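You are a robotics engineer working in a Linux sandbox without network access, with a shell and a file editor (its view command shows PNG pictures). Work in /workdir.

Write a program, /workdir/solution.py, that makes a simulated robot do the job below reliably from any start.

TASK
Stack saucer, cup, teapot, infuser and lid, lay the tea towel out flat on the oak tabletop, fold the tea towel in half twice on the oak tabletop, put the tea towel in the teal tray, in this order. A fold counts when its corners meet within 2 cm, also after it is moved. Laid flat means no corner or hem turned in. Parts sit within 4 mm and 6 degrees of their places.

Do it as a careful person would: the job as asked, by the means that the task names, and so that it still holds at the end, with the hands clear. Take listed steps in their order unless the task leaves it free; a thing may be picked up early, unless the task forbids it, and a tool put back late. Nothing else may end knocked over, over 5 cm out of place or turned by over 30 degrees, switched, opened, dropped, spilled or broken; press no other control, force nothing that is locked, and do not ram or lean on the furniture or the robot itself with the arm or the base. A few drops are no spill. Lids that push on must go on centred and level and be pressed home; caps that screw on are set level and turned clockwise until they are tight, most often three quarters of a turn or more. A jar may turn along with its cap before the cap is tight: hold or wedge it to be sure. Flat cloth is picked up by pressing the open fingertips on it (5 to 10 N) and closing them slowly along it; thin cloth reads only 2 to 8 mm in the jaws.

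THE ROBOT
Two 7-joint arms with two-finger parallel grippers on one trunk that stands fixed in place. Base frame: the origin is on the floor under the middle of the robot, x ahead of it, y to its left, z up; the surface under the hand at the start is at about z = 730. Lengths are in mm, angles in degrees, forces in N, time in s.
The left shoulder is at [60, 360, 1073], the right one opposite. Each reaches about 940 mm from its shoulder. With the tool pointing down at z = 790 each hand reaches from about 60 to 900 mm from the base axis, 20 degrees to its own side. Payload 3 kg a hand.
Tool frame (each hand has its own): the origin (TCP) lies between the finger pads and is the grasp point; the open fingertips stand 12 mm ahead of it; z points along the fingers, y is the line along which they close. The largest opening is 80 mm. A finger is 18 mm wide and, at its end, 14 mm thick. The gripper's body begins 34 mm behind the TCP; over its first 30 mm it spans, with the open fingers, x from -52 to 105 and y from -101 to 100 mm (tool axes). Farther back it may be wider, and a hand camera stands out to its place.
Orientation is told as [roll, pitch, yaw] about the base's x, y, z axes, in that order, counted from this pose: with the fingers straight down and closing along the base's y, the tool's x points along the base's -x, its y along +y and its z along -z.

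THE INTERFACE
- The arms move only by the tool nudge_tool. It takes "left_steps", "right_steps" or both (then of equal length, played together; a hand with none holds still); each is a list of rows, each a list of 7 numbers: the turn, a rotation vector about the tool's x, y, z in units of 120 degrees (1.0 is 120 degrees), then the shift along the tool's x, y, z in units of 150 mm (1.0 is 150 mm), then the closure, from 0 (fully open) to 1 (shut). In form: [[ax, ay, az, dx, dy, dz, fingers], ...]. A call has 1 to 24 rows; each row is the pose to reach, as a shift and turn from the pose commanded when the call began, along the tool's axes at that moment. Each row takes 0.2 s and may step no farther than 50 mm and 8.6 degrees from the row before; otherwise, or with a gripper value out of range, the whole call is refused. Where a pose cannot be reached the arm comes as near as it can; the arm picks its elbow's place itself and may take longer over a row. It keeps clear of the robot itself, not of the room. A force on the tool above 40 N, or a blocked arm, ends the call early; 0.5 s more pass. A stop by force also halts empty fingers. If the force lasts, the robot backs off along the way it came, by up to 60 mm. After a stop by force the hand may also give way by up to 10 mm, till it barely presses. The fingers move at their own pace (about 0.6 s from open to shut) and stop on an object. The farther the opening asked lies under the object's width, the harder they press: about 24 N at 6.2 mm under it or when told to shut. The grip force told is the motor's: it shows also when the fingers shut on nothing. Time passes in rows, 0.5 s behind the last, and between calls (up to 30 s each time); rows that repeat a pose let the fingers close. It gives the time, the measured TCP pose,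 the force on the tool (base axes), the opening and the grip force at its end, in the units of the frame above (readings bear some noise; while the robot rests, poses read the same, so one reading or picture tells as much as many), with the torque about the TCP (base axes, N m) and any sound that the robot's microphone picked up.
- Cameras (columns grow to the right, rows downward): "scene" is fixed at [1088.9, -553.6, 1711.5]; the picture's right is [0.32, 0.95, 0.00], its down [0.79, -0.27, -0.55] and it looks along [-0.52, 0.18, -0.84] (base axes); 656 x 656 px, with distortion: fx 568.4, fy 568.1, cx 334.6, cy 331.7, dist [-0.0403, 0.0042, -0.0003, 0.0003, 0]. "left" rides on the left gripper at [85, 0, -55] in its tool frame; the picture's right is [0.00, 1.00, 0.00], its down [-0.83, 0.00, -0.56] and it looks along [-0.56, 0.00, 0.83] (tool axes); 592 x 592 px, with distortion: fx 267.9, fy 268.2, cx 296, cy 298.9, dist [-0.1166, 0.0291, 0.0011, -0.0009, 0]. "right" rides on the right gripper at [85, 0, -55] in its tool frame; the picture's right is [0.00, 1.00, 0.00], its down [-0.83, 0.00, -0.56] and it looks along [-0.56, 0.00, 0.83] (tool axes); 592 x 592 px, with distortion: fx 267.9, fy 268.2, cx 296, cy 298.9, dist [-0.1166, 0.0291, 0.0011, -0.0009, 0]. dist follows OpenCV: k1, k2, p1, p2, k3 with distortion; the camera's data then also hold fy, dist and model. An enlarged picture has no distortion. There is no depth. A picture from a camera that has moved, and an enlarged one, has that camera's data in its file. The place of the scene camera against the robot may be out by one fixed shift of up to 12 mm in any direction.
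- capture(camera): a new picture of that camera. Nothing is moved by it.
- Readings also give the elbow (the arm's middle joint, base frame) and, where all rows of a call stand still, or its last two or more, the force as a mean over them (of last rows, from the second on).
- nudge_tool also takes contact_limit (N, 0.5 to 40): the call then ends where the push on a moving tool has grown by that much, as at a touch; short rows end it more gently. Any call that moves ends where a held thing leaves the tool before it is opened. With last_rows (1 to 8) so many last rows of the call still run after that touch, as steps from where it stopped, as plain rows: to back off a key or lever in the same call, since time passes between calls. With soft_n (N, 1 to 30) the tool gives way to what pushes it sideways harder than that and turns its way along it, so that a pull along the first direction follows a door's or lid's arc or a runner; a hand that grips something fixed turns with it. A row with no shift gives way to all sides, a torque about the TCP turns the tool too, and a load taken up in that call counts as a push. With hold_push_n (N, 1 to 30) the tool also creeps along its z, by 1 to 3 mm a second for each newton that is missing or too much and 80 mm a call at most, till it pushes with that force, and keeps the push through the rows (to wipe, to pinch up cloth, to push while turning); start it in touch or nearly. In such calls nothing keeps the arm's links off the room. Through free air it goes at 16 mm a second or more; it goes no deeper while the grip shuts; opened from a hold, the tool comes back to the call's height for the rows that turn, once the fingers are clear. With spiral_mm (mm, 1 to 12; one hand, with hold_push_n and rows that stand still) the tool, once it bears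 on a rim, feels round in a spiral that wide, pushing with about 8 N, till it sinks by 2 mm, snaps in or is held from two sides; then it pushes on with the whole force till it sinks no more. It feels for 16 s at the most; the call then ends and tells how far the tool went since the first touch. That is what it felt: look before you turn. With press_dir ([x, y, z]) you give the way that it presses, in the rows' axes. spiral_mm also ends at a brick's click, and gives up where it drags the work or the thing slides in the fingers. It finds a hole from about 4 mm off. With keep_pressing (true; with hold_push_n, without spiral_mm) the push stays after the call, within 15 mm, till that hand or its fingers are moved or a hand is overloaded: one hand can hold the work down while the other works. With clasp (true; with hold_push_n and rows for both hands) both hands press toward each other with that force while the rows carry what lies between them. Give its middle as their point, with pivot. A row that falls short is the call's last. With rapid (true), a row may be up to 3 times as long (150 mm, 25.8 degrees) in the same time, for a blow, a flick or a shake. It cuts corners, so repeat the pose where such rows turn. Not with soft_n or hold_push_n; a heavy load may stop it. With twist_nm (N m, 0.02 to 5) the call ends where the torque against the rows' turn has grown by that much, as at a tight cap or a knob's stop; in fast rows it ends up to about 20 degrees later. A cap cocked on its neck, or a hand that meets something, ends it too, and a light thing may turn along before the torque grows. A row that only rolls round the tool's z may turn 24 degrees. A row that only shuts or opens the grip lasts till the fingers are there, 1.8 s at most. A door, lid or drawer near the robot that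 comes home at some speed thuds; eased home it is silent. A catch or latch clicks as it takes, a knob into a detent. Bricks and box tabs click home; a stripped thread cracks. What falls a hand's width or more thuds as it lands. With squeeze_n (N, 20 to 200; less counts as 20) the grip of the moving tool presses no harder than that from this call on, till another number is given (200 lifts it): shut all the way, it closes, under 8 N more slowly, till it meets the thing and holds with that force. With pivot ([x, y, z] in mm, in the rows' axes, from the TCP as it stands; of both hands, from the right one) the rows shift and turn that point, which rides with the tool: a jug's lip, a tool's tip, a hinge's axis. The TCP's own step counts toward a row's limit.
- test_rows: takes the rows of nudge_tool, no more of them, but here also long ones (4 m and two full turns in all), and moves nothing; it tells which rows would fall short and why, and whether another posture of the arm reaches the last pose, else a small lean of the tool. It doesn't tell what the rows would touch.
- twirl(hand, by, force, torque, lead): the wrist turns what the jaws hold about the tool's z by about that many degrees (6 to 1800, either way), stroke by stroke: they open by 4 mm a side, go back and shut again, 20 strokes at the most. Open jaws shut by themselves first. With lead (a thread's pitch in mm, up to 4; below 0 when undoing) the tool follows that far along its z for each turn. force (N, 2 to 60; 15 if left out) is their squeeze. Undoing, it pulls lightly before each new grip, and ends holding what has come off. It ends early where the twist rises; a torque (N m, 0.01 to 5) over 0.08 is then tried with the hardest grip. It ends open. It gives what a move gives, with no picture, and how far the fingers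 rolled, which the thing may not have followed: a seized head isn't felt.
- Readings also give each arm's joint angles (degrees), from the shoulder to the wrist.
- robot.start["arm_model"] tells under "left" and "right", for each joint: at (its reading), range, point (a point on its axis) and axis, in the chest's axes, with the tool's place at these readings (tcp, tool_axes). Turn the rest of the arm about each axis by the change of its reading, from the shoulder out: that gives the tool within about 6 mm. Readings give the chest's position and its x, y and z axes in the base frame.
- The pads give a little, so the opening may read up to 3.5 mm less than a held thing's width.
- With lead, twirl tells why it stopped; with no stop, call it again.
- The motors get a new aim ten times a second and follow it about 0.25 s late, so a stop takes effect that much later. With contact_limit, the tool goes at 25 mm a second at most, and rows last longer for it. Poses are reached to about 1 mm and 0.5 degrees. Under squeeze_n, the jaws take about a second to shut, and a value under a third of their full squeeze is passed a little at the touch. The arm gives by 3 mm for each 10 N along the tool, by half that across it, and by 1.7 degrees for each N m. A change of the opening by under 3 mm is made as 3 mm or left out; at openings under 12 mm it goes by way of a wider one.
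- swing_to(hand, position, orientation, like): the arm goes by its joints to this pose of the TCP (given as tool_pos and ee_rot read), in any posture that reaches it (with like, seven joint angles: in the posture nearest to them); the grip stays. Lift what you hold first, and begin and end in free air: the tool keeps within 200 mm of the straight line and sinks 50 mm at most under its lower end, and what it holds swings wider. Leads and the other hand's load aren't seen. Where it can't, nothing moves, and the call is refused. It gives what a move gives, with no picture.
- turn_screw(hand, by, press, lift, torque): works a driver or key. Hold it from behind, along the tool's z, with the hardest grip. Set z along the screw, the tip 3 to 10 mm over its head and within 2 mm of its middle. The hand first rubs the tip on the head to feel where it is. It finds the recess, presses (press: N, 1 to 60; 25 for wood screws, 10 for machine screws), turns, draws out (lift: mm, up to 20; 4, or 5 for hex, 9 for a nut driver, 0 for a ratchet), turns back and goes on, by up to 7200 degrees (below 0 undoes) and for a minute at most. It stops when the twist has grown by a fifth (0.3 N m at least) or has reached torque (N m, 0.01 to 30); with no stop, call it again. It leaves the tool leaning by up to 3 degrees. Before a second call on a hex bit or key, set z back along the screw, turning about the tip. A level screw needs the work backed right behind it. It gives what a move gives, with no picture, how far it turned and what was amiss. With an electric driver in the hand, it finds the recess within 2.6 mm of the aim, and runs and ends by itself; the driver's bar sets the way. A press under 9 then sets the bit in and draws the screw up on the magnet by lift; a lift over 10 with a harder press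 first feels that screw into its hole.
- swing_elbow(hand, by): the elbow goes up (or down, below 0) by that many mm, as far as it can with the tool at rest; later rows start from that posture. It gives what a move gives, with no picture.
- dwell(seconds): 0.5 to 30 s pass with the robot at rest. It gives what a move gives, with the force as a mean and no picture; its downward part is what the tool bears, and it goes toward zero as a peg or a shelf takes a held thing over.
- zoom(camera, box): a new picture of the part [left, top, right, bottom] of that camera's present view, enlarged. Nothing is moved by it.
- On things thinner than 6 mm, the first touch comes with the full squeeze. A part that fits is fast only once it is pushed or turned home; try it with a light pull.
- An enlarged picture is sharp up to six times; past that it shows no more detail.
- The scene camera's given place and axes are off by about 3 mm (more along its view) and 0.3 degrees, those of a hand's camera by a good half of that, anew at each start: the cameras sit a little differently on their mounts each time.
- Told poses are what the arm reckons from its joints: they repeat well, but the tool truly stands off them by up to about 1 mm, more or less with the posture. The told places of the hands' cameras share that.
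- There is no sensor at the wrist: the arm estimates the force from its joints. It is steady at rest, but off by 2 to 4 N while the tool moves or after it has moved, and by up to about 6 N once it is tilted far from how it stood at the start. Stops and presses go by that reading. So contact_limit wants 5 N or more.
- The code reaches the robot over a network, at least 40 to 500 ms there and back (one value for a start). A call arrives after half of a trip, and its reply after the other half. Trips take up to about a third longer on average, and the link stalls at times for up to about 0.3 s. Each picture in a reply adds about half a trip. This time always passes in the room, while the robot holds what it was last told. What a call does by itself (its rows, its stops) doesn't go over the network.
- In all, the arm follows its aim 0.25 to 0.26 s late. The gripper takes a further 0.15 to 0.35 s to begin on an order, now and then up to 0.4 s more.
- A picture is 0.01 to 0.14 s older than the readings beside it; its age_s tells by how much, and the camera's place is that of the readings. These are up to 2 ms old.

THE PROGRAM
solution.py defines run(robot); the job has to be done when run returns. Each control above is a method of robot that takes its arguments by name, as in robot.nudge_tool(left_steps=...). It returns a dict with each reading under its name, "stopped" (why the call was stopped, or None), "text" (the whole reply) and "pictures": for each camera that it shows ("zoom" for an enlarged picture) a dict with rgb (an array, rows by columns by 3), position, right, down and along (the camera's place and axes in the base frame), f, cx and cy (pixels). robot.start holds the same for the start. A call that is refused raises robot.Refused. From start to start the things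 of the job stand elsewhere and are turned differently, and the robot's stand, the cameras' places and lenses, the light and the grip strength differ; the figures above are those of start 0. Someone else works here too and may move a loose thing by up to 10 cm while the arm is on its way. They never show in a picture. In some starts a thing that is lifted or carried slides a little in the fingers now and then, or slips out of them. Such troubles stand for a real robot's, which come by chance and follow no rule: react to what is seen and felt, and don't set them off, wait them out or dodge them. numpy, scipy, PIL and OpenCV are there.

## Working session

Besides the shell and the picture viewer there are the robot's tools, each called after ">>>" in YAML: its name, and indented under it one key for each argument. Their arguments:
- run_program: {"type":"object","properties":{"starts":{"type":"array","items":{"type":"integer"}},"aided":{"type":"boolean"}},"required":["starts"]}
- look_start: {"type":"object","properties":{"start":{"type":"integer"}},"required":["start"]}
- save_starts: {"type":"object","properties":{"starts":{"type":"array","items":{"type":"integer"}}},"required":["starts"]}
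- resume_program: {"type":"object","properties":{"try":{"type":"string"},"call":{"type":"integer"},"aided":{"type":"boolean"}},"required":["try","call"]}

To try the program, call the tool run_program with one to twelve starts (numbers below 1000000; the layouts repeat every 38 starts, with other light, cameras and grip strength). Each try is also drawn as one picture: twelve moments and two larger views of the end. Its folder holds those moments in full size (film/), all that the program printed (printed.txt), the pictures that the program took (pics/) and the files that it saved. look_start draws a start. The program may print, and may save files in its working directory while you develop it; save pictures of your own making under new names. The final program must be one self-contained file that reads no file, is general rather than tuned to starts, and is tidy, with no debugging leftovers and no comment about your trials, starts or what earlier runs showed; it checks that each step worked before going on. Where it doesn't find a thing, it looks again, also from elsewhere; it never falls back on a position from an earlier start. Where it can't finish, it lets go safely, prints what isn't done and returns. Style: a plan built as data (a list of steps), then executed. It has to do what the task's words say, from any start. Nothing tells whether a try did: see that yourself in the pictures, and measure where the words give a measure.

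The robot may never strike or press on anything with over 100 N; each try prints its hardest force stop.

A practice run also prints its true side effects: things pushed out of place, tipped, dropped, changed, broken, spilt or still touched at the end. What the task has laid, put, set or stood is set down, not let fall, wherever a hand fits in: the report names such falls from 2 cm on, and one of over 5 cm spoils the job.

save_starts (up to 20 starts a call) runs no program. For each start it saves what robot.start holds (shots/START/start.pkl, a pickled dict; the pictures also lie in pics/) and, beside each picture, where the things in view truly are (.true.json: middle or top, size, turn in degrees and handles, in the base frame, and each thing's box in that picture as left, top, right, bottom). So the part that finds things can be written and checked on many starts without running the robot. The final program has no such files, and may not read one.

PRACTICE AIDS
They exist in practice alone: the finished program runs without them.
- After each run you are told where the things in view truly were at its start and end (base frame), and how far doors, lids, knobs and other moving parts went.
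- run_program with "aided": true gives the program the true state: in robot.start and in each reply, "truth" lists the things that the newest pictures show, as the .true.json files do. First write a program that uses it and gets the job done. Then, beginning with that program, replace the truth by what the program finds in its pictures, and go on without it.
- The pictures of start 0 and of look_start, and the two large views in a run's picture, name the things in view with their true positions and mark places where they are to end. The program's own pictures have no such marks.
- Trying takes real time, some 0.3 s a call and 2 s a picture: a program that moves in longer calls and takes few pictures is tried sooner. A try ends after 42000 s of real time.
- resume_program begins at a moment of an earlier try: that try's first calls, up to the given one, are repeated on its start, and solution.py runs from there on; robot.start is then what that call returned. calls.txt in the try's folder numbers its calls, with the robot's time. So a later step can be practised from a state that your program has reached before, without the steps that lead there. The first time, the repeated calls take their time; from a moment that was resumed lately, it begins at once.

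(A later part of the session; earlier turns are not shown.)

```bash
cd /workdir; cat dev/cloth.py; cat dev/main.py; wc -l dev/*.py | tail -80
```

```text
# ---------------------------------------------------------------- seeing the towel

TOWEL = np.array([392.0, 270.0])


def yellowness(view):
    red, yellow, _ = np.moveaxis(view.tones, -1, 0)
    return (ramp(yellow - red, 0.28, 0.62) * ramp(red, -0.2, -0.05)).astype(np.float32)


def outer_contour(mask):
    """The columns and rows round a mask's largest patch."""
    return max(cv2.findContours(mask.astype(np.uint8), cv2.RETR_EXTERNAL, cv2.CHAIN_APPROX_NONE)[0], key=len)[:, 0]


@dataclass
class Tip:
    """A pointed place of the outline, with ways to pinch it (a cost, the middle and the tool's yaw).

    free is its distance from the nearest notch, where another flap may begin to cover it.
    """
    point: np.ndarray
    angle: float
    pinches: list
    free: float = np.inf


class Outline:
    """The towel as it shows from above: its area, its middle, and points 2 mm apart round its rim."""
    CELL = 1.5

    def __init__(self, views, table):
        points = table.grid(TABLE_HALF[0] + 45.0, TABLE_HALF[1], self.CELL, 2.0)[:-int(45.0 / self.CELL)]
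        cover, count = pooled(views, [yellowness(view) for view in views], points)
        labels, number = ndimage.label(ndimage.binary_opening(ndimage.gaussian_filter(cover, 0.7) > 0.5))
        sizes = np.bincount(labels.ravel(), minlength=2)[1:] * self.CELL ** 2
        if sizes.max() < 1500.0:
            raise Failed("the towel was not seen")
        mask = ndimage.binary_fill_holes(labels == np.argmax(sizes) + 1)
        self.area, self.middle = mask.sum() * self.CELL ** 2, points[mask].mean(0)
        columns, rows = outer_contour(mask).T
        rim = ndimage.gaussian_filter1d(points[rows, columns], 1.0, axis=0, mode="wrap")
        length = np.cumsum(norm(rim - np.roll(rim, 1, 0)))
        chosen = np.searchsorted(length, np.arange(0.0, length[-1], 2.0))
        self.rim, self.sure = rim[chosen], ndimage.binary_erosion(count > 0, iterations=3, border_value=1)[rows, columns][chosen]
        if np.cross(self.rim, np.roll(self.rim, -1, 0))[:, 2].sum() < 0:
            self.rim, self.sure = self.rim[::-1], self.sure[::-1]
        self.rim += np.cross(unit(np.roll(self.rim, -2, 0) - np.roll(self.rim, 2, 0)), UP) * self.CELL / 2

    def angles(self, reach):
        """The inner angle at each point of the rim, between chords over so many points, and the way that halves it."""
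        ahead, behind = (unit(np.roll(self.rim, way * reach, 0) - self.rim) for way in (-1, 1))
        return (heading(behind) - heading(ahead)) % 360.0, unit(ahead + behind)

    def tips(self):
        rim, count, (angle, halving), (bend, _) = self.rim, len(self.rim), self.angles(18), self.angles(9)
        sharpest = (angle == ndimage.minimum_filter1d(angle, 31, mode="wrap")) & (angle < 140.0)
        notches = rim[(bend == ndimage.maximum_filter1d(bend, 21, mode="wrap")) & (bend > 205.0)]
        tips = []
        for i in np.flatnonzero(sharpest & ndimage.minimum_filter1d(self.sure, 31, mode="wrap")):
            pinches = []
            for way in (1, -1):
                near, middle, far, across = (rim[(i + way * k) % count] for k in (4, 15, 27, -15))
                inward = np.cross(UP, unit(far - near)) * way
                point = middle + inward * min(12.0, norm(across - middle) / 2)
                pinches += [(abs(skew) / 4.0, point, heading(inward) + skew) for skew in (0.0, -20.0, 20.0)]
            pinches += [(cost, rim[i] + halving[i] * 34.0, heading(halving[i]) + skew) for cost, skew in ((12.0, 90.0), (18.0, 0.0))]
            tips.append(Tip(rim[i], angle[i], pinches, norm(notches - rim[i]).min(initial=np.inf)))
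        return tips

    def box(self, angle):
        """The frame and the size of the rectangle that the rim follows, with u nearest to this heading."""
        centre, _, turned = cv2.minAreaRect(self.rim[:, :2].astype(np.float32))
        frame = Frame((*centre, 0.0), angle + wrap(turned - angle, 90.0))
        for _ in range(3):
            local = frame.local(self.rim)[:, :2]
            half, sides, slopes = np.abs(local).max(0), np.zeros((2, 2)), []
            for axis, sign in product((0, 1), (-1, 1)):
                on = (local[:, axis] * sign > half[axis] / 2) & (np.abs(local[:, 1 - axis]) < 0.7 * half[1 - axis])
                along, out = local[on, 1 - axis], local[on, axis]
                if on.sum() < 10:
                    return frame, 2 * half
                sides[axis, (sign + 1) // 2] = np.median(out)
                slopes.append((np.polyfit(along, out, 1)[0] * (1 if axis else -1), half[1 - axis] ** 2))
            slope = np.average(np.array(slopes)[:, 0], weights=np.array(slopes)[:, 1])
            frame = Frame(frame.at(*sides.mean(1)), frame.angle + np.degrees(np.arctan(slope)))
        return frame, sides[:, 1] - sides[:, 0]

    def edges_across(self, frame, u, band=25.0):
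        """Where the rim lies on both sides of a frame's u axis, near this place along it."""
        local = frame.local(self.rim)
        near = local[np.abs(local[:, 0] - u) < band, 1]
        if not (np.any(near < 0) and np.any(near > 0)):
            raise Failed("the towel has lost its shape")
        return np.array([np.median(near[near < 0]), np.median(near[near > 0])])

    def dents(self, frame, size):
        """How far the rim stays from each corner of a rectangle, and its deepest dent anywhere."""
        corners = frame.at(size[0] / 2 * np.array([-1, -1, 1, 1]), size[1] / 2 * np.array([-1, 1, -1, 1]), 2.0)
        return norm(self.rim - corners[:, None]).min(1), -frame.outside(size / 2, self.rim).min()

    def bluntness(self, frame, size):
        """How far the rim stays from the point where its two straight runs would meet, at each corner."""
        local, gaps = frame.local(self.rim)[:, :2], []
        for signs in product((-1, 1), repeat=2):
            inside = size / 2 - local * signs
            runs = [inside[(inside[:, axis] < 25.0) & (np.abs(inside[:, 1 - axis] - 42.0) < 17.0), axis] for axis in (0, 1)]
            gaps.append(norm(inside - [np.median(run) for run in runs]).min() if all(map(len, runs)) else np.inf)
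        return np.array(gaps)


def see_towel(job, closely=False):
    """The outline of the towel on the table. Closely takes two looks from right above it."""
    views = []
    for place in (job.towel, job.table.at(-120.0, -150.0), job.table.at(-120.0, 120.0), job.table.at(100.0, 0.0)):
        if closely and not views:
            hand = job.hover(place, 360.0)
            views.append(job.capture(hand))
            job.turn_half_round(hand)
            views.append(job.capture(hand))
        else:
            views.append(job.look(place, 430.0))
        try:
            outline = Outline(views, job.table)
        except Failed:
            continue
        job.towel = outline.middle
        note('towel', outline)
        if outline.sure.mean() > 0.97 or len(views) > 3:
            return outline
    raise Lost("the towel was not found")


def scene_width(job, frame):
    """How wide the scene camera shows the towel across a frame's u axis, near its centre, where no arm hides it."""
    view, points = job.capture("scene"), frame.grid(30.0, 220.0, 5.0, 2.0)
    cover, seen = view.sample(yellowness(view), points)
    for hand in HANDS:
        offsets = posed_balls(hand, *job.rig.aim[hand]) - points[..., None, :]
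        seen &= np.all(norm(np.cross(offsets, unit(view.origin - points)[..., None, :])) > BALLS + 15.0, -1)
    hidden = ~seen & (np.abs(frame.local(points)[..., 1]) < TOWEL[1] / 2)
    note('hidden', hidden.mean())
    return 5.0 * np.median(np.sum((cover > 0.5) & seen | hidden, 1))


def lower_tips(view, guess):
    """Rays to the lowest places of the hanging towel's outline in a picture, with the outline's angle at each.

    Cloth seen edge-on is pale, so the outline takes in whatever is faintly yellow and joins the plainly yellow part.
    """
    across = np.cross(unit(at_height(guess - view.origin, 0.0)), UP)
    points = guess + np.arange(-200.0, 200.0)[:, None] * across + np.arange(-150.0, 310.0)[:, None, None] * UP
    tones, seen = view.sample(view.tones, points)
    red, yellow, _ = np.moveaxis(tones, -1, 0)
    labels = ndimage.label(seen & (yellow - red > 0.45) & (red > -0.1))[0]
    plain = np.isin(labels, np.flatnonzero(np.bincount(labels.ravel())[1:] > 300) + 1)
    if not plain.any():
        raise Failed("the hanging towel was not seen")
    tint, away = yellow - 0.7 * np.abs(red), ndimage.distance_transform_edt(~plain)
    faint = seen & (away < 55.0) & (tint > np.median(tint[(away > 25.0) & (away < 90.0)]) + 0.1)
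    tips = []
    for mask in (plain, faint | plain):
        labels = ndimage.label(mask, np.ones((3, 3)))[0]
        rim = outer_contour(labels == np.argmax(np.bincount(labels[plain])))
        before, after = (unit(np.roll(rim, way * 14, 0) - rim) for way in (1, -1))
        angle = np.degrees(np.arccos(np.clip(np.sum(before * after, -1), -1.0, 1.0)))
        height = rim[:, 1] + angle / 8.0
        lowest = (height == ndimage.minimum_filter1d(height, 41, mode="wrap")) & (height < height.min() + 70.0)
        tips += [(unit(points[rim[i, 1], rim[i, 0]] - view.origin), angle[i])
                 for i in sorted(np.flatnonzero(lowest), key=height.take)[:3]]
    return tips


def lowest_point(views, guess):
    """The lowest place of the hanging towel on which the views agree, and whether it is plainly a corner."""
    sightings, options = [[(view.origin, *tip) for tip in lower_tips(view, guess)] for view in views], []
    for some in [sightings, *combinations(sightings, 2)]:
        for origins, rays, angles in (zip(*tips) for tips in product(*some)):
            off_ray = [np.eye(3) - np.outer(ray, ray) for ray in rays]
            point = np.linalg.solve(sum(off_ray), sum(x @ origin for x, origin in zip(off_ray, origins)))
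            apart = max(norm(x @ (point - origin)) for x, origin in zip(off_ray, origins))
            doubt = 8.0 * apart if some is sightings else 24.0 * apart + 60.0
            cost = point[2] + doubt + max(angles) / 4.0 + IMPOSSIBLE * (norm(point - guess) > 330.0)
            options.append((cost, point, doubt < 100.0 and max(angles) < 130.0))
    return min(options, key=lambda option: option[0])[1:]


# ---------------------------------------------------------------- handling cloth

@dataclass
class Grip:
    """How to pinch: the push, the fingers' gap when set down and when the pleat stands, and their rise then.

    They close through the gaps in shut only till they bear on the pleat, since a hard squeeze makes layers slide on
    each other. A pleat that reads thinner than least has not taken every layer; one thicker than most has doubled.
    """
    push: float
    gap: float
    narrow: float
    rise: float
    shut: tuple
    least: float = 0.6
    most: float = np.inf


NIP = Grip(9.0, 42.0, 14.0, 2.6, (0.0,))
WIDE_NIP = Grip(9.0, 56.0, 16.0, 2.6, (0.0,))
PLEAT = Grip(9.0, 76.0, 18.0, 12.5, (0.0,))
DOUBLE_PLEAT = replace(PLEAT, least=3.5)
SCOOP = Grip(9.0, 45.0, 18.0, 2.6, (5.3, 2.0), 3.4, 7.5)
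PRESSING_LEANS = (-40.0, -30.0, -20.0, -12.0, -6.0, 0.0, 6.0, 12.0, 20.0, 30.0, 40.0)


def clear_of_trays(job, points):
    return np.minimum(job.tray.outside(TRAY_HALF, points), job.tea_tray.outside(TEA_TRAY_HALF, points))


def clear_of_china(job, points, radius=0.0):
    """How far points, or level discs round them, are from the tea things with their handles."""
    room = np.inf
    for part, placing in job.placings.items():
        reach = max([part.radius] + [r for r, _ in part.limbs]) / 2 + part.radius / 2
        beside = norm((points - placing.foot)[..., :2]) - reach - radius
        room = np.minimum(room, np.maximum(beside, points[..., 2] - placing.foot[2] - part.height))
    return room


def arm_room(job, hand, p, axes):
    """How far a whole arm stays above the trays and off the tea things."""
    undersides = posed_balls(hand, p, axes) - UP * BALLS[:, None]
    return min(clear_of_china(job, undersides, BALLS).min(), undersides[:, 2].min() - TABLE_Z - TRAY_RIM)


def forearm_cost(job, balls):
    """A cost that grows as the wrist or the forearm nears the tea things. The balls leave some 12 mm to spare."""
    room = clear_of_china(job, balls - UP * BALLS[:, None], BALLS)[..., 3:].min(-1)
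    return lacking(room, 10.0, 3.0) + (room < -12.0) * IMPOSSIBLE


def asides(stage, tilt):
    """How two hands that are close lean their tools toward each other, which keeps the arms apart.

    Hands that stand back to back, with their cameras outward, need little of that. A tilt turns both tools about the
    line from the left hand to the right one, as far as the table leaves room.
    """
    if len(stage) == 1:
        return dict.fromkeys(stage, 0.0)
    line = at_height(stage["right"][0] - stage["left"][0], 0.0)
    inward = {"left": unit(line), "right": -unit(line)}
    backs = sum(ramp(np.sum(bearing(stage[hand][1]) * inward[hand], -1), 0.8, 0.95) for hand in HANDS)
    lean = 0.36 * ramp(304.0 - 62.0 * backs - norm(line), 0.0, 55.0)
    most = 14.0 + np.degrees(np.arcsin(np.clip((stage["left"][0][..., 2] - TABLE_Z - 16.0) / 107.0, 0.0, 1.0)))
    slope = np.tan(np.radians(np.clip(tilt, -most, most)))
    return {hand: inward[hand] * (lean * np.hypot(slope, 1.0))[..., None] + np.cross(UP, unit(line)) * slope[..., None] for hand in HANDS}


def poses_of(stage, tilt=0.0):
    return {hand: (stage[hand][0], leant_for_reach(hand, *stage[hand], aside)) for hand, aside in asides(stage, tilt).items()}


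def stage_of(poses):
    return {hand: (p, yaw_of(axes)) for hand, (p, axes) in poses.items()}


def headroom(job, p, pointing, yaw):
    """How far the lower corners of the gripper's body stay above the table and off the trays."""
    camera, across = tool_sides(pointing, yaw)
    corners = np.array([p - 34.0 * pointing + x * camera + y * across for x, y, z in HAND_BODY if z == -34.0])
    heights = corners[..., 2] - TABLE_Z
    return np.min([np.maximum(frame.outside(half, corners), heights - top) for frame, half, top in (
        (job.table, TABLE_HALF, 0.0), (job.tray, TRAY_HALF, TRAY_RIM + 6.0), (job.tea_tray, TEA_TRAY_HALF, TEA_TRAY_RIM + 6.0))], (0, 1))


def stage_cost(job, stage, upright=30.0, tilt=0.0):
    """The cost of hands at places, given as {hand: (positions, yaws)} for any number of candidates at once."""
    cost, arms = 0.0, []
    for hand, aside in asides(stage, tilt).items():
        p, yaw = stage[hand]
        pointing, reached = pointing_for_reach(hand, p, aside)
        arms.append(arm_balls(hand, p, pointing, yaw))
        cost = cost + upright * (1.0 - np.sum(pointing * unit(aside - UP), -1)) + ~reached * IMPOSSIBLE
        cost = cost + lacking(160.0 - np.abs(wrist_roll(hand, p, yaw)), 25.0, 4.0) + column_cost(arms[-1])
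        room = clear_of_china(job, arms[-1][..., :6, :] - UP * 35.0, 45.0).min(-1)
        cost = cost + lacking(room, 35.0, 4.0) + lacking(room, 20.0, 1.0) + np.minimum(forearm_cost(job, arms[-1]), 300.0)
        cost = cost + lacking(headroom(job, p, pointing, yaw), 11.0, 0.3) + lacking(wrist_bend(hand, arms[-1]), -4.0, 2.5)
        for frame, half, rim in ((job.tray, TRAY_HALF, TRAY_RIM), (job.tea_tray, TEA_TRAY_HALF, TEA_TRAY_RIM)):
            cost = cost + lacking(np.maximum(frame.outside(half, p), p[..., 2] - TABLE_Z - rim + 28.0), 55.0, 1.5)
        cost = cost + lacking(p[..., 0], 230.0) + lacking(-job.table.local(p)[..., 0], 125.0 - TABLE_HALF[0], 2.0)
    return cost + crowding(*arms, *(SHOULDER[other(hand)][None] for hand in stage if len(stage) == 1))


def candidate(index, shape, stage):
    """One candidate's stage out of a stage of many."""
    return {hand: (np.broadcast_to(p, (*shape, 3))[index], np.broadcast_to(yaw, shape)[index])
            for hand, (p, yaw) in stage.items()}


def legs_through(job, stages, tilt=0.0):
    """Legs through stages, with the tools leant for reach. Two hands turn round each other without parting.

    A tilt sets in on the way from the first stage to the second.
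    """
    now, legs = stage_of(job.rig.aim), []
    for count, stage in enumerate(stages):
        rolls = {hand: [wrist_roll(hand, *now[hand]), wrist_roll(hand, *stage[hand])] for hand in stage}
        parts = max(max(abs(rolls[hand][1] - rolls[hand][0]) / 60.0, norm(p - now[hand][0]) / 170.0)
                    for hand, (p, _) in stage.items())
        for share in np.linspace(0.0, 1.0, int(parts) + 2)[1:]:
            places = {hand: now[hand][0] + (p - now[hand][0]) * share for hand, (p, _) in stage.items()}
            if len(stage) == 2:
                spans = [at_height(x["left"][0] - x["right"][0], 0.0) for x in (now, stage)]
                angle = heading(spans[0]) + wrap(heading(spans[1]) - heading(spans[0])) * share
                half = bearing(angle) * np.interp(share, (0, 1), norm(spans)) / 2
                middle = (places["left"] + places["right"]) / 2
                places = {hand: at_height(middle + half * side, places[hand][2]) for hand, side in zip(HANDS, (1, -1))}
            legs.append(poses_of({hand: (p, np.interp(share, (0, 1), rolls[hand]) - wrist_roll(hand, p, 0.0))
                                  for hand, p in places.items()}, tilt * ramp(count + share, 1.0, 2.0)))
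        now.update(stage)
    return legs


def choose(job, what, costs, legs_of):
    """The index of the cheapest candidate whose legs clear everything and pass a dry run, or nearly do."""
    order, posts, best = np.argsort(costs, axis=None), job.posts(), (IMPOSSIBLE, None)
    job.rig.raise_elbows(*HANDS)
    for flat in order[RANKS[RANKS < len(order)]]:
        index = np.unravel_index(flat, costs.shape)
        if costs[index] < best[0]:
            legs = legs_of(index)
            rows = job.rig.samples(legs, 60.0, 30.0)[1:]
            room = min((job.clearance(p, axes, 20.0, posts) for row in rows for p, axes, _ in row.values()), default=np.inf)
            short = job.rig.shortfall(legs) if room > 8.0 else np.inf
            note('choose', what[:22], costs[index], room, short, [(hand[0], job.table.local(p).astype(int), int(wrap(yaw_of(y) - job.table.angle))) for hand, (p, y) in legs[-1].items()] if short < 45 else '')
            if short < 45.0 and costs[index] + 2.0 * short < best[0]:
                best = (costs[index] + 2.0 * short, index)
    if best[1] is None:
        raise Stuck("no way was found to " + what)
    return best[1]


def convey(job, stages, step=40.0, tilt=0.0):
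    """Takes the cloth through stages and checks that the hands still have it."""
    arrived = job.rig.play(legs_through(job, stages, tilt), step=step, persist=4, slack=28.0)
    note('convey', 'towel')
    if not all(job.holds(hand) for stage in stages for hand in stage):
        raise Failed("the towel slipped out of the fingers")
    if not arrived:
        raise Stuck("the hands did not get through with the towel")


def raised(job, hands, h):
    """The stage in which the hands have risen, if need be, to a height above the table."""
    return {hand: (at_height(p, max(p[2], TABLE_Z + h)), yaw) for hand, (p, yaw) in stage_of(job.rig.aim).items() if hand in hands}


def pressing_cost(job, hand, p, axes, gap, posts):
    """A cost for how badly a hand could press on the table in a pose. No tray's rim may be near or between the fingers."""
    cost = job.pose_cost(hand, p, axes, gap, posts) + chatter_cost(hand, p, axes[:, 2])
    if cost >= IMPOSSIBLE:
        return cost
    balls, across = posed_balls(hand, p, axes), p + np.linspace(-1.0, 1.0, 11)[:, None] * axes[:, 1] * (gap / 2 + 14.0)
    cost += (np.abs(clear_of_trays(job, across)).min() < 18.0) * IMPOSSIBLE
    return cost + lacking(wrist_bend(hand, balls), 3.0, 2.5) + forearm_cost(job, balls)


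def press_poses(job, hand, ways, gap):
    """Costs and poses for setting both fingertips on the cloth, from ways to do so: a cost, the middle and the yaw."""
    posts, options = job.posts(), []
    for (extra, point, yaw), half_turn, lean in product(ways, (0.0, 180.0), PRESSING_LEANS):
        axes = tool_axes(yaw + half_turn, lean)
        p = at_height(point, TABLE_Z + 2.0 - TIP * axes[2, 2] + 9.0 * abs(axes[2, 0]))
        cost = extra + pressing_cost(job, hand, p, axes, gap, posts) + abs(lean) + lacking(30.0, abs(lean), 2.0)
        if cost < IMPOSSIBLE:
            options.append((cost + job.turn_cost(hand, p, axes) / 4, {hand: (p, axes)}))
    return options


def press_pairs(job, ways, gap):
    """The same for both hands at once, from each hand's ways."""
    options = [press_poses(job, hand, ways[hand], gap) for hand in HANDS]
    if not all(options):
        return []
    left, right = (np.array([posed_balls(hand, *poses[hand]) for _, poses in some]) for hand, some in zip(HANDS, options))
    crowds = crowding(left[:, None], right) / 2
    return [(a[0] + b[0] + crowd, {**a[1], **b[1]})
            for (a, b), crowd in zip(product(*options), crowds.ravel()) if crowd < IMPOSSIBLE / 2]


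def reachable(job, options, gap):
    """The poses of the cheapest option (cost, {hand: pose}) that a dry run finds a way to, and up from."""
    options = sorted((option for option in options if option[0] < IMPOSSIBLE), key=lambda option: option[0])
    for rank in RANKS[RANKS < len(options)]:
        poses = options[rank][1]
        job.park(*(hand for hand in HANDS if hand not in poses or rank > 2 or job.rig.twisted(hand)))
        lifted = poses_of({hand: (p + UP * 140.0, yaw_of(axes)) for hand, (p, axes) in poses.items()})
        if job.rig.can(job.legs_to(above(poses, gap)) + [poses, lifted]):
            note('reach', rank, options[rank][0], [(hand[0], job.table.local(p)[:2], yaw_of(axes) - job.table.angle, np.degrees(np.arccos(-axes[2, 2] * 0.999999))) for hand, (p, axes) in poses.items()])
            return poses
    raise Stuck("the hands do not get to the towel")


def above(poses, gap):
    return {hand: (p + UP * 60.0, axes, gap) for hand, (p, axes) in poses.items()}


def touch_down(job, poses, gap):
    """Brings the open fingertips to just above the cloth at poses ({hand: (position, axes)})."""
    job.outline = None
    job.go(above(poses, gap))
    job.rig.play([{hand: (p + UP * h,) for hand, (p, _) in poses.items()} for h in (16.0, 9.0, 5.0)], step=24.0)


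def bear(job, hands, force, narrow=None):
    """Presses the fingertips on the cloth under them and may slowly change their gap."""
    rig = job.rig
    downs, gap = {hand: -rig.aim[hand][1][2] for hand in hands}, max(rig.gap[hand] for hand in hands)
    alike = np.ptp(list(downs.values()), axis=0).max() < 0.2
    for some in [list(hands)] if alike else [[hand] for hand in hands]:
        down = [float(x) for x in unit(sum(downs[hand] for hand in some))]
        for rest in (6, 2, 2):
            legs = [dict(dict.fromkeys(some, ()), rows=rest)]
            if narrow:
                legs.append(dict(dict.fromkeys(some, (None, None, narrow)), rows=int(abs(gap - narrow) / 4.0)))
            rig.play(legs, persist=2, hold_push_n=force, press_dir=down)
            if "passed its limit" not in (rig.reading["stopped"] or ""):
                break
            rig.gap.update({hand: rig.width(hand) for hand in some})


def press(job, poses, gap, force, narrow=None):
    touch_down(job, poses, gap)
    bear(job, poses, force, narrow)


def gather(job, hands, grip):
    """Gathers pleats under the fingertips, takes the pressure off and closes on them. Tells whether every hand has one."""
    rig = job.rig
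    job.cornered -= set(hands)
    bear(job, hands, grip.push, grip.narrow)
    note('gathered', 'towel')
    rig.settle(*hands)
    risen = {hand: (rig.aim[hand][0] + UP * grip.rise,) for hand in hands}
    give = {hand: 0.4 * np.clip(rig.force(hand)[2], 0.0, grip.push) for hand in hands}
    rig.play([dict({hand: (risen[hand][0] + UP * give[hand],) for hand in hands}, rows=2)])
    rig.settle(*hands)
    for gap in grip.shut:
        closing = dict(dict.fromkeys(hands, (None, None, gap)), rows=3 if gap == grip.shut[0] else 1)
        rig.play([risen, closing, dict.fromkeys(hands, ())], persist=2)
        note('pinch', gap, [(rig.width(hand), rig.reading[hand + '_finger_force']) for hand in hands], 'towel')
        if all(rig.reading[hand + "_finger_force"] > 3.0 for hand in hands):
            break
    return all(grip.least < rig.width(hand) < grip.most for hand in hands)


def pinch(job, poses, grip):
    touch_down(job, poses, grip.gap)
    return gather(job, poses, grip)


def release(job, hands, gap=50.0, onward=()):
    """Opens the hands and lifts them away, after going onward through any stages, which tips the pleat over."""
    rig = job.rig
    if not hands:
        return
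    job.cornered -= set(hands)
    rig.play([dict.fromkeys(hands, (None, None, gap))])
    legs = legs_through(job, onward) or [{hand: (rig.aim[hand][0] + UP * 8.0,) for hand in hands}]
    rig.play(legs + [{hand: (pose[0] + UP * 80.0,) for hand, pose in legs[-1].items()}], step=30.0, persist=2)


def stretch(job, longest):
    """Parts the hands slowly until the cloth between them is taut. Gives how far apart they then are."""
    rig = job.rig
    span = rig.aim["left"][0] - rig.aim["right"][0]
    outward = unit(span) * max(longest - norm(span), 6.0) / 2
    stage = {hand: (rig.aim[hand][0] + outward * side, yaw_of(rig.aim[hand][1])) for hand, side in zip(HANDS, (1, -1))}
    rig.play([poses_of(stage)], step=10.0, contact_limit=6.0)
    note('stretch', norm(rig.pose("left")[0] - rig.pose("right")[0]), 'towel')
    return norm(rig.pose("left")[0] - rig.pose("right")[0])


# ---------------------------------------------------------------- the plan

@dataclass
class Step:
    """What is to be done, by which action, how often it may be tried, and how many steps to go back if it fails."""
    what: str
    action: object
    tries: int
    back: int = 0


PLAN = [
    Step("find the table and the things on it", survey, 2),
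    Step("stand the cup on the saucer", partial(stack, part=CUP, base=SAUCER), 4),
    Step("stand the teapot on the cup", partial(stack, part=TEAPOT, base=CUP), 4),
    Step("put the infuser in the teapot", partial(stack, part=INFUSER, base=TEAPOT), 4),
    Step("put the lid on the infuser", partial(stack, part=LID, base=INFUSER), 4),
    Step("find where the teal tray leaves room", see_tray, 1),
    Step("lay the tea towel out flat", lay_flat, 16),
    Step("fold the tea towel in half", fold_across, 5, back=1),
    Step("fold the tea towel in half again", fold_again, 4, back=2),
    Step("put the tea towel in the teal tray", put_away, 3, back=3),
]


def leave(job):
    """Sets down whatever the hands still hold and takes them clear."""
    for action in (set_down_cloth, lambda job: job.park("left"), lambda job: job.park("right")):
        try:
            action(job)
        except (Failed, job.rig.robot.Refused) as failure:
            print("While leaving:", failure)


def run(robot):
    job, index, tries = Job(robot), 0, [0] * len(PLAN)
    begin(job)
    while index < len(PLAN) and tries[index] < PLAN[index].tries and go_on(job, PLAN[index]):
        step = PLAN[index]
        tries[index] += 1
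        try:
            step.action(job)
            index = again(job, index + 1, tries)
        except Exception as failure:
            note('FAILED', step.what, failure, job.rig.reading['time_s']); crash(failure)
            job.failures.append(failure)
            if isinstance(failure, Lost):
                break
            index -= step.back
    leave(job)
    for step in PLAN[index:]:
        print("Not done:", step.what)
    96 dev/e27.py
   107 dev/e28.py
   105 dev/e29.py
    42 dev/e3.py
    25 dev/e30.py
     7 dev/e31.py
    18 dev/e32.py
    25 dev/e33.py
    25 dev/e34.py
    57 dev/e35.py
    20 dev/e4.py
    41 dev/e40.py
    33 dev/e41.py
    33 dev/e42.py
    45 dev/e43.py
    29 dev/e44.py
    38 dev/e45.py
    12 dev/e46.py
    34 dev/e47.py
    48 dev/e48.py
    43 dev/e49.py
    10 dev/e5.py
    92 dev/e50.py
    78 dev/e51.py
    99 dev/e52.py
    75 dev/e53.py
    88 dev/e54.py
    13 dev/e6.py
    16 dev/e7.py
    19 dev/e8.py
    26 dev/e9.py
    53 dev/ex.py
    47 dev/f1.py
    34 dev/fake.py
   285 dev/fold.py
   172 dev/fold_061.py
    45 dev/hooks.py
    23 dev/ik.py
   223 dev/job.py
    36 dev/ld.py
    60 dev/lib0.py
    11 dev/m1.py
    21 dev/m2.py
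    54 dev/main.py
    95 dev/mock.py
    10 dev/mont.py
    30 dev/p1.py
     9 dev/p10.py
    10 dev/p11.py
    14 dev/p12.py
    16 dev/p13.py
     8 dev/p14.py
     9 dev/p15.py
    23 dev/p2.py
    25 dev/p3.py
    10 dev/p4.py
     9 dev/p5.py
    18 dev/p6.py
    18 dev/p7.py
     9 dev/p8.py
    16 dev/p9.py
    25 dev/plan1.py
    11 dev/plan2.py
     9 dev/plan3.py
    22 dev/poses.py
    11 dev/show.py
   128 dev/sight.py
   261 dev/stack.py
    22 dev/summ.py
    17 dev/summ2.py
   192 dev/tea.py
    25 dev/top.py
   619 dev/towel.py
   410 dev/towel_061.py
    82 dev/towel_oldfold.py
    18 dev/tv.py
    49 dev/x27.py
    60 dev/x28.py
    58 dev/x29.py
  6653 total
```

```bash
cd /workdir; cat dev/e54.py; cat dev/hooks.py; cat dev/dev_main.py; cat dev/b.sh; cat dev/dbg.py
```

```text
import json
PAR = dict(at=0.0, sgap=50.0, inside=12.0, roll=4.0, snarrow=18.0, srise=2.6, spush=9.0, stilt=0.0, shake=0, shift=0.0, edge=4.0, lean=29.0, gap=54.0, narrow=20.0, rise=3.5, shut=(0.0,), push=9.0, tilt=35.0, low=120.0, off=0.0, order='both', cin=17.0, pull=0.0)
def params():
    f = '/workdir/dev/queue.json'; q = json.load(open(f))
    if q: PAR.update(q[0]); json.dump(q[1:], open(f, 'w'))
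    log('   > PAR', PAR)
def geo(job):
    t = truth(job.rig, 'tea towel'); C = np.array(t['own_corners'], float)
    v = unit(at_height(C[1] + C[2] - C[0] - C[3], 0.0)); u = np.cross(v, UP); u *= np.sign(u @ (np.array(t['centre']) - C.mean(0)))
    return C, u, v
ORDER = [0, 1, 3, 2]
def layers(job, what):
    job.rig.call('capture', camera='scene'); C, u, v = geo(job); L = C[ORDER] - C.mean(0)
    log('   > LAYERS', what, 'u', r1(L @ u), 'v', r1(L @ v), 'z', r1(C[ORDER, 2] - 730), 'w', [job.rig.width(h) for h in HANDS])
    return L @ u
def packet(job, what, angle):
    C = np.array(truth(job.rig, 'tea towel')['own_corners'], float); first = np.argmax(C[:, 2]); o = ORDER[:2] if C[ORDER[0], 2] > C[ORDER[1], 2] else ORDER[1::-1]
    inner = {ORDER[0]: ORDER[2], ORDER[1]: ORDER[3]}; seq = [o[0], inner[o[0]], inner[o[1]], o[1]]
    L = Frame(C.mean(0), angle).local(C[seq]); side = np.sign((C.mean(0) - np.array(truth(job.rig, 'tea towel')['centre'])) @ bearing(angle + 90.0))
    log('   > PACKET', what, 'out', r1(-L[:, 0]), 'hemward', r1(L[:, 1] * side), 'z', r1(L[:, 2]), 'spread', int(max(norm(a - b) for a in C for b in C)))
def first_fold(job):
    way = Fold(None, (INSET, INSET), fold_path(194.0, 55.0), TOWEL / (2, 1) + 4.0, 35.0); grip = Grip(9.0, 50.0, 18.0, 3.1, (3.1,))
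    def outlook(middles, creases):
        return np.minimum(creasing_cost(job, middles, creases, PACKET[0]), 80.0) + 10.0 * bearing(creases) @ job.table.u + 10.0
    job.crease = job.table.angle + 90.0
    bring_within_reach(job, 160.0)
    frame, size = job.outline.box(job.crease)
    places = (size[0] / 2 - np.array(way.insets)) * (-1.0, 1.0)
    ends = [frame.at(u, job.outline.edges_across(frame, u * 0.8).mean()) for u in places]
    poses = reachable(job, line_options(job, ends), grip.gap); job.go(above(poses, grip.gap))
    for tilt in (way.tilt, 28.0, 12.0):
        with suppress(Stuck):
            lay = plan_fold(job, way, outlook, tilt); break
    back = bearing(heading(poses["right"][0] - poses["left"][0]) + 90.0 * lay.side)
    poses = {h: (p + back * PAR['shift'], a) for h, (p, a) in poses.items()}
    if not pinch(job, poses, grip): raise Failed('thin')
    job.crease = float(lay.onward()); lay_fold(job, poses, lay, tilt, way); job.towel = lay.at(0.0, way.size[0] / 2 - 20.0)
    job.outline = see_towel(job, closely=True); miss(job, 'fold1'); note('size', job.outline.box(job.crease)[1], 'tilt', tilt)
    C = np.array(truth(job.rig, 'tea towel')['own_corners'], float); _, u, v = geo(job)
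    ORDER[:] = [0, 1, 3, 2] if C[:2, 2].sum() > C[2:, 2].sum() else [3, 2, 0, 1]; layers(job, 'fold1')
def peek(job, way): pass
def study(job): pass
def pinch_pressed(job, poses):
    touch_down(job, poses, 72.0); bear(job, poses, 9.0, 0.01); job.rig.gap.update(left=0.0, right=0.0); job.rig.settle(*HANDS)
def report(job, what, t):
    """t: toward the hems."""
    C = np.array(truth(job.rig, 'tea towel')['own_corners'], float); s = np.cross(t, UP); s *= np.sign(s @ (C.mean(0) - np.array(truth(job.rig, 'tea towel')['centre'])))
    L = (C - C.mean(0))[[0, 3, 2, 1]]
    log('   > PACKET', what, 'c0321 out', r1(L @ s), 'hemward', r1(L @ t), 'z', r1(C[[0, 3, 2, 1], 2] - 730), 'spread', int(max(norm(a - b) for a in C for b in C)), 'w', [job.rig.width(h) for h in HANDS])
def rehang(job):
    rig = job.rig; C = np.array(truth(rig, 'tea towel')['own_corners'], float).mean(0)
    frame, size = max((job.outline.box(job.table.angle + a) for a in (0.0, 90.0)), key=lambda x: x[1][0])
    if frame.local(C)[0] > 0: frame = Frame(frame.centre, frame.angle + 180.0)
    side = np.sign(frame.local(C)[1]); report(job, 'before', -frame.u)
    local = frame.local(job.outline.rim); end = local[local[:, 0] > size[0] / 2 - 30.0]; mid = np.mean([end[:, 1].min(), end[:, 1].max()]) + side * PAR['at']
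    edge = np.median(end[np.abs(end[:, 1] - mid) < 14.0, 0]); point = frame.at(edge - PAR['inside'], mid)
    grip = Grip(PAR['spush'], PAR['sgap'], PAR['snarrow'], PAR['srise'], (5.3, 2.0), 3.4, 9.5)
    poses = reachable(job, [x for hand in HANDS for x in press_poses(job, hand, [(0.0, point, frame.angle + 90.0)], grip.gap)], grip.gap)
    (hand, (p, axes)), = poses.items(); axes = turn(np.cross(UP, frame.u), PAR['roll']) @ axes; poses = {hand: (p + UP * 4.0, axes)}
    look = lambda: rig.zoom(hand, rig.pose(hand)[0] + rig.pose(hand)[1][:, 2] * 8.0, 60.0)
    touch_down(job, poses, grip.gap); look()
    if grip.narrow: gather(job, [hand], grip)
    else: bear(job, [hand], grip.push, 0.01); rig.gap[hand] = 0.0; rig.settle(hand)
    look(); report(job, 'shut', -frame.u)
    yaw = yaw_of(axes); base = at_height(point, TABLE_Z) + frame.u * 20.0
    path = fold_path(190.0, 55.0); stages = [{hand: (base - frame.u * back + UP * h, yaw)} for back, h in path]
    convey(job, [{hand: (base - frame.u * 100.0 + UP * 170.0, yaw)}, {hand: (stages[0][hand][0] + UP * 30.0 + frame.u * 60.0, yaw)}], 28.0); rig.play([{hand: (), 'rows': 4}]); miss(job, 'hang'); report(job, 'hang', -frame.u)
    if PAR['shake']:
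        q = rig.aim[hand][0]; rig.play([{hand: (q + UP * 25.0 * (i % 2),)} for i in range(1, 7)] + [{hand: (), 'rows': 4}], persist=2); report(job, 'shaken', -frame.u)
    convey(job, stages[:-1], 28.0); report(job, 'down', -frame.u)
    release(job, [hand], 24.0, stages[-1:]); job.towel = base - frame.u * 80.0
    job.outline = see_towel(job, closely=True); miss(job, 'end'); report(job, 'end', -frame.u)
def run(robot):
    global SECOND_FOLD
    try:
        job = Job(robot); JOB.append(job); setup(job); rig = job.rig; params()
        robot.start['pictures'].update({h: rig.call('capture', camera=h)['pictures'][h] for h in HANDS})
        job.towel = at_height(np.array(truth(rig, 'tea towel')['centre'], float), TABLE_Z)
        job.outline = see_towel(job, closely=True)
        C = np.array(truth(rig, 'tea towel')['own_corners'], float)
        if norm(C[0] - C[1]) > 200:
            job.crease = heading(geo(job)[1]); SECOND_FOLD = replace(SECOND_FOLD, pinching=pinch_pressed, insets=(22.0, 19.0), path=fold_path(112.0, 85.0), tilt=35.0)
            with suppress(Failed): fold_again(job)
            note('hem MARK', NCALL[0])
        rehang(job)
    except Exception:
        import traceback; log(traceback.format_exc())

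WALL = time.time()
CAP = [55, 75]
CYCLE = [0]
LOOP = True
def begin(job): JOB.append(job); vary()
def go_on(job, step):
    note('STEP', step.what, job.rig.reading['time_s'], int(time.time() - WALL))
    return time.time() - WALL < CAP[step.action is not lay_flat] * 60
def study(job):
    frame, size = job.outline.box(job.crease)
    if size[0] > 170 or job.tray.outside(TRAY_HALF, frame.centre) < 0 or 'Mock' in str(type(job.rig.robot)) or STUDIED[0] == CYCLE[0] * 100 + job.rounds: return
    STUDIED[0] = CYCLE[0] * 100 + job.rounds; keep = job.outline
    C = np.array(truth(job.rig, 'tea towel')['own_corners'], float).mean(0); side = np.sign(frame.local(C)[1]); corner = frame.at(-size[0] / 2 + 6, side * (size[1] / 2 - 3), 4.0)
    for name, out in STUDY_VIEWS:
        out = unit(frame.u * out[0] + frame.v * side * out[1]); posts = job.posts(); options = []
        for hand, skew, lean, far in product(HANDS, (0.0, -15.0, 15.0), (0.0, 10.0, 20.0), (70.0, 100.0)):
            way = turn(UP, skew) @ out; axes = tool_axes(heading(-way), lean); p = at_height(corner + way * far, TABLE_Z + 32.0)
            options.append((job.pose_cost(hand, p, axes, OPEN, posts) + forearm_cost(job, posed_balls(hand, p, axes)) + abs(skew) + abs(lean - 10) / 2 + far / 10, hand, p, axes))
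        try: hand = job.go_to_best([o for o in options if o[0] < 150])
        except Failed: note('no study', name); continue
        job.rig.robot.start['pictures'].setdefault(hand, job.rig.call('capture', camera=hand)['pictures'][hand]) if hand not in job.rig.robot.start['pictures'] else None
        job.rig.zoom(hand, corner, 40.0); note('STUDY', name, hand, NCALL[0], corner)
        job.rig.move(hand, (job.rig.aim[hand][0] + UP * 80.0,))
    job.outline = keep
STUDIED = [-1]
STUDY_VIEWS = [('hem', (0, 1)), ('edge', (-1, 0))]
def crash(failure):
    if not isinstance(failure, Failed):
        import traceback; log(traceback.format_exc())
def vary():
    global SECOND_FOLD
    b = (START + CYCLE[0]) % 2
    SECOND_FOLD = replace(SECOND_FOLD, tilt=58.0 if b else 42.0)
    note('VARIANT', 'AB'[b])
def peek(job, way):
    if way.pinching is pinch_single: miss(job, 'hang1')
    if way.pinching is pinch_double and 'Mock' not in str(type(job.rig.robot)):
        C = np.array(truth(job.rig, 'tea towel')['own_corners'], float).mean(0)
        hem = min(HANDS, key=lambda h: norm(job.rig.pose(h)[0] - C)); job.rig.capture(hem); note('peek', hem); miss(job, 'hang', heading(job.rig.aim['right'][0] - job.rig.aim['left'][0]))
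def again(job, index, tries):
    if index == len(PLAN) and LOOP and START >= 0:
        note('DONE', job.rig.reading['time_s']); CYCLE[0] += 1; vary(); tries[:] = [0] * len(PLAN)
        return 6
    return index

_run = run
def run(robot):
    try: _run(robot)
    except Exception:
        import traceback; log(traceback.format_exc())
#!/bin/bash
cd /workdir/dev; cat core.py sight.py tea.py job.py stack.py cloth.py towel.py fold.py main.py dbg.py poses.py hooks.py ${1:-dev_main}.py > ../solution.py; python -c "import ast;ast.parse(open('../solution.py').read())"


# ---- development only
import os, pickle, re, sys
START = int(re.search(r'start(\d+)', os.getcwd()).group(1)) if re.search(r'start(\d+)', os.getcwd()) else -1
LOG = open('log.txt', 'a', buffering=1) if START >= 0 else sys.stdout
TRUTH = {}
JOB = []
NCALL = [0]
def log(*a): print(*a, file=LOG)
def r1(v): return np.round(np.asarray(v, float), 1).tolist()
STD = ('time_s', 'left_', 'right_', 'chest', 'left joints', 'right joints')
_call = Rig.call
def _logged(self, control, **kw):
    t = time.time()
    if not TRUTH:
        for th in self.robot.start.get('truth') or []: TRUTH[th['name']] = th
    rep = _call(self, control, **kw); NCALL[0] += 1
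    for th in rep.get('truth') or []: TRUTH[th['name']] = th
    s = '#%d %s' % (NCALL[0], control)
    if control in ('nudge_tool', 'swing_to', 'dwell'):
        for h in HANDS:
            if h+'_steps' in kw or kw.get('hand') == h:
                s += ' %s[%d] %s %s F%s w%.1f/%.0f' % (h[0].upper(), len(kw.get(h+'_steps', [])), rep[h+'_tool_pos'], rep[h+'_ee_rot'], rep.get(h+'_mean force', rep[h+'_wrist_force']), rep[h+'_width'], rep[h+'_finger_force'])
                if len(kw.get(h+'_steps', [])) > 6 or control == 'swing_to': s += ' q' + str(np.round(rep[h+'_joint angles']).astype(int).tolist()).replace(' ', '')
        s += ' t=%s' % rep['time_s']
    else: s += ' %s' % kw.get('camera', '')
    if control == 'test_rows' and not any('would fall' in k for k in rep): return rep
    if control in ('capture', 'zoom'):
        pic = list(rep['pictures'].values())[0]
        os.makedirs('shots', exist_ok=True)
        cv2.imwrite('shots/%03d.png' % NCALL[0], np.asarray(pic['rgb'])[..., ::-1])
        pickle.dump(dict(pic={k: v for k, v in pic.items() if k != 'rgb'}, truth=dict(TRUTH), camera=kw['camera'], control=control,
                         cast=self.cast.get(kw['camera']), reading={k: v for k, v in self.reading.items() if k not in ('pictures', 'text', 'truth', 'arm_model')}), open('shots/%03d.pkl' % NCALL[0], 'wb'))
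    extra = [l for l in rep.get('text', '').split('\n') if l and not l.startswith(STD)] if control not in ('capture', 'zoom') else []
    log(s, 'real=%.0f' % (time.time()-t), ('STOP ' + str(rep['stopped'])) if rep.get('stopped') else '', *[e for e in extra if e != rep.get('stopped')])
    return rep
Rig.call = _logged
def truth(rig, name):
    if not TRUTH:
        for th in rig.robot.start.get('truth') or []: TRUTH[th['name']] = th
    return TRUTH[name]
def corners(rig, say=True):
    t = truth(rig, 'tea towel'); C = np.array(t['own_corners'])
    if say: log('   towel', C.astype(int).tolist(), t['lies_open'], t['top_z'], 'sides', [int(norm(C[i]-C[(i+1) % 4])) for i in range(4)])
    return C

NAMES = dict(saucer='blue-rimmed saucer', cup='wide teacup', teapot='little teapot', infuser='tea infuser', lid='teapot lid')
def fmt(a):
    if isinstance(a, Part):
        t = TRUTH.get(NAMES[a.name])
        if not t: return a.name
        c = np.array(t['centre'], float)-(14*bearing(t['yaw']) if a is CUP else 0)
        return '%s[true %s y%d t%d]' % (a.name, r1(c), t['yaw'], t['tilt'])
    if isinstance(a, Placing): return 'foot%s tilt%s h%.0f' % (r1(a.foot), r1(np.degrees(a.axis[:2])), a.handle)
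    if isinstance(a, Frame): return 'frame%s %.1f' % (r1(a.centre[:2]), a.angle)
    if isinstance(a, View): return ''
    if isinstance(a, Outline): return 'outline(%.0f%% sure %.2f)' % (a.area/TOWEL.prod()*100, a.sure.mean())
    if isinstance(a, str) and a == 'towel':
        t = TRUTH.get('tea towel')
        if not t or not JOB or not JOB[0].table: return a
        return 'TRUE%s %s' % (str([np.round(JOB[0].table.local(c)).astype(int).tolist() for c in t['own_corners']]).replace(' ', ''), t['lies_open'])
    if isinstance(a, str) and a == 'low' and 'tea towel' in TRUTH:
        C = np.array(TRUTH['tea towel']['own_corners']); i = np.argsort(C[:, 2]); return 'LOW%d%s next+%d' % (i[0], str(C[i[0]].astype(int).tolist()).replace(' ', ''), C[i[1], 2] - C[i[0], 2])
    if isinstance(a, str) and a == 'held' and 'tea towel' in TRUTH:
        C = np.array(TRUTH['tea towel']['own_corners']); rig = JOB[0].rig
        return ' '.join('%s:c%d@%d' % (h[0], np.argmin(norm(C - rig.pose(h)[0])), norm(C - rig.pose(h)[0]).min()) for h in HANDS) + ' sides' + str([int(norm(C[i] - C[(i + 1) % 4])) for i in range(4)]).replace(' ', '')
    if isinstance(a, (float, np.floating)): return '%.2f' % a
    if isinstance(a, np.ndarray): return str(r1(a))
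    if isinstance(a, (tuple, list)): return '(' + ' '.join(fmt(x) for x in a) + ')'
    return str(a)
def note(*a): log('   >', *[fmt(x) for x in a])
```

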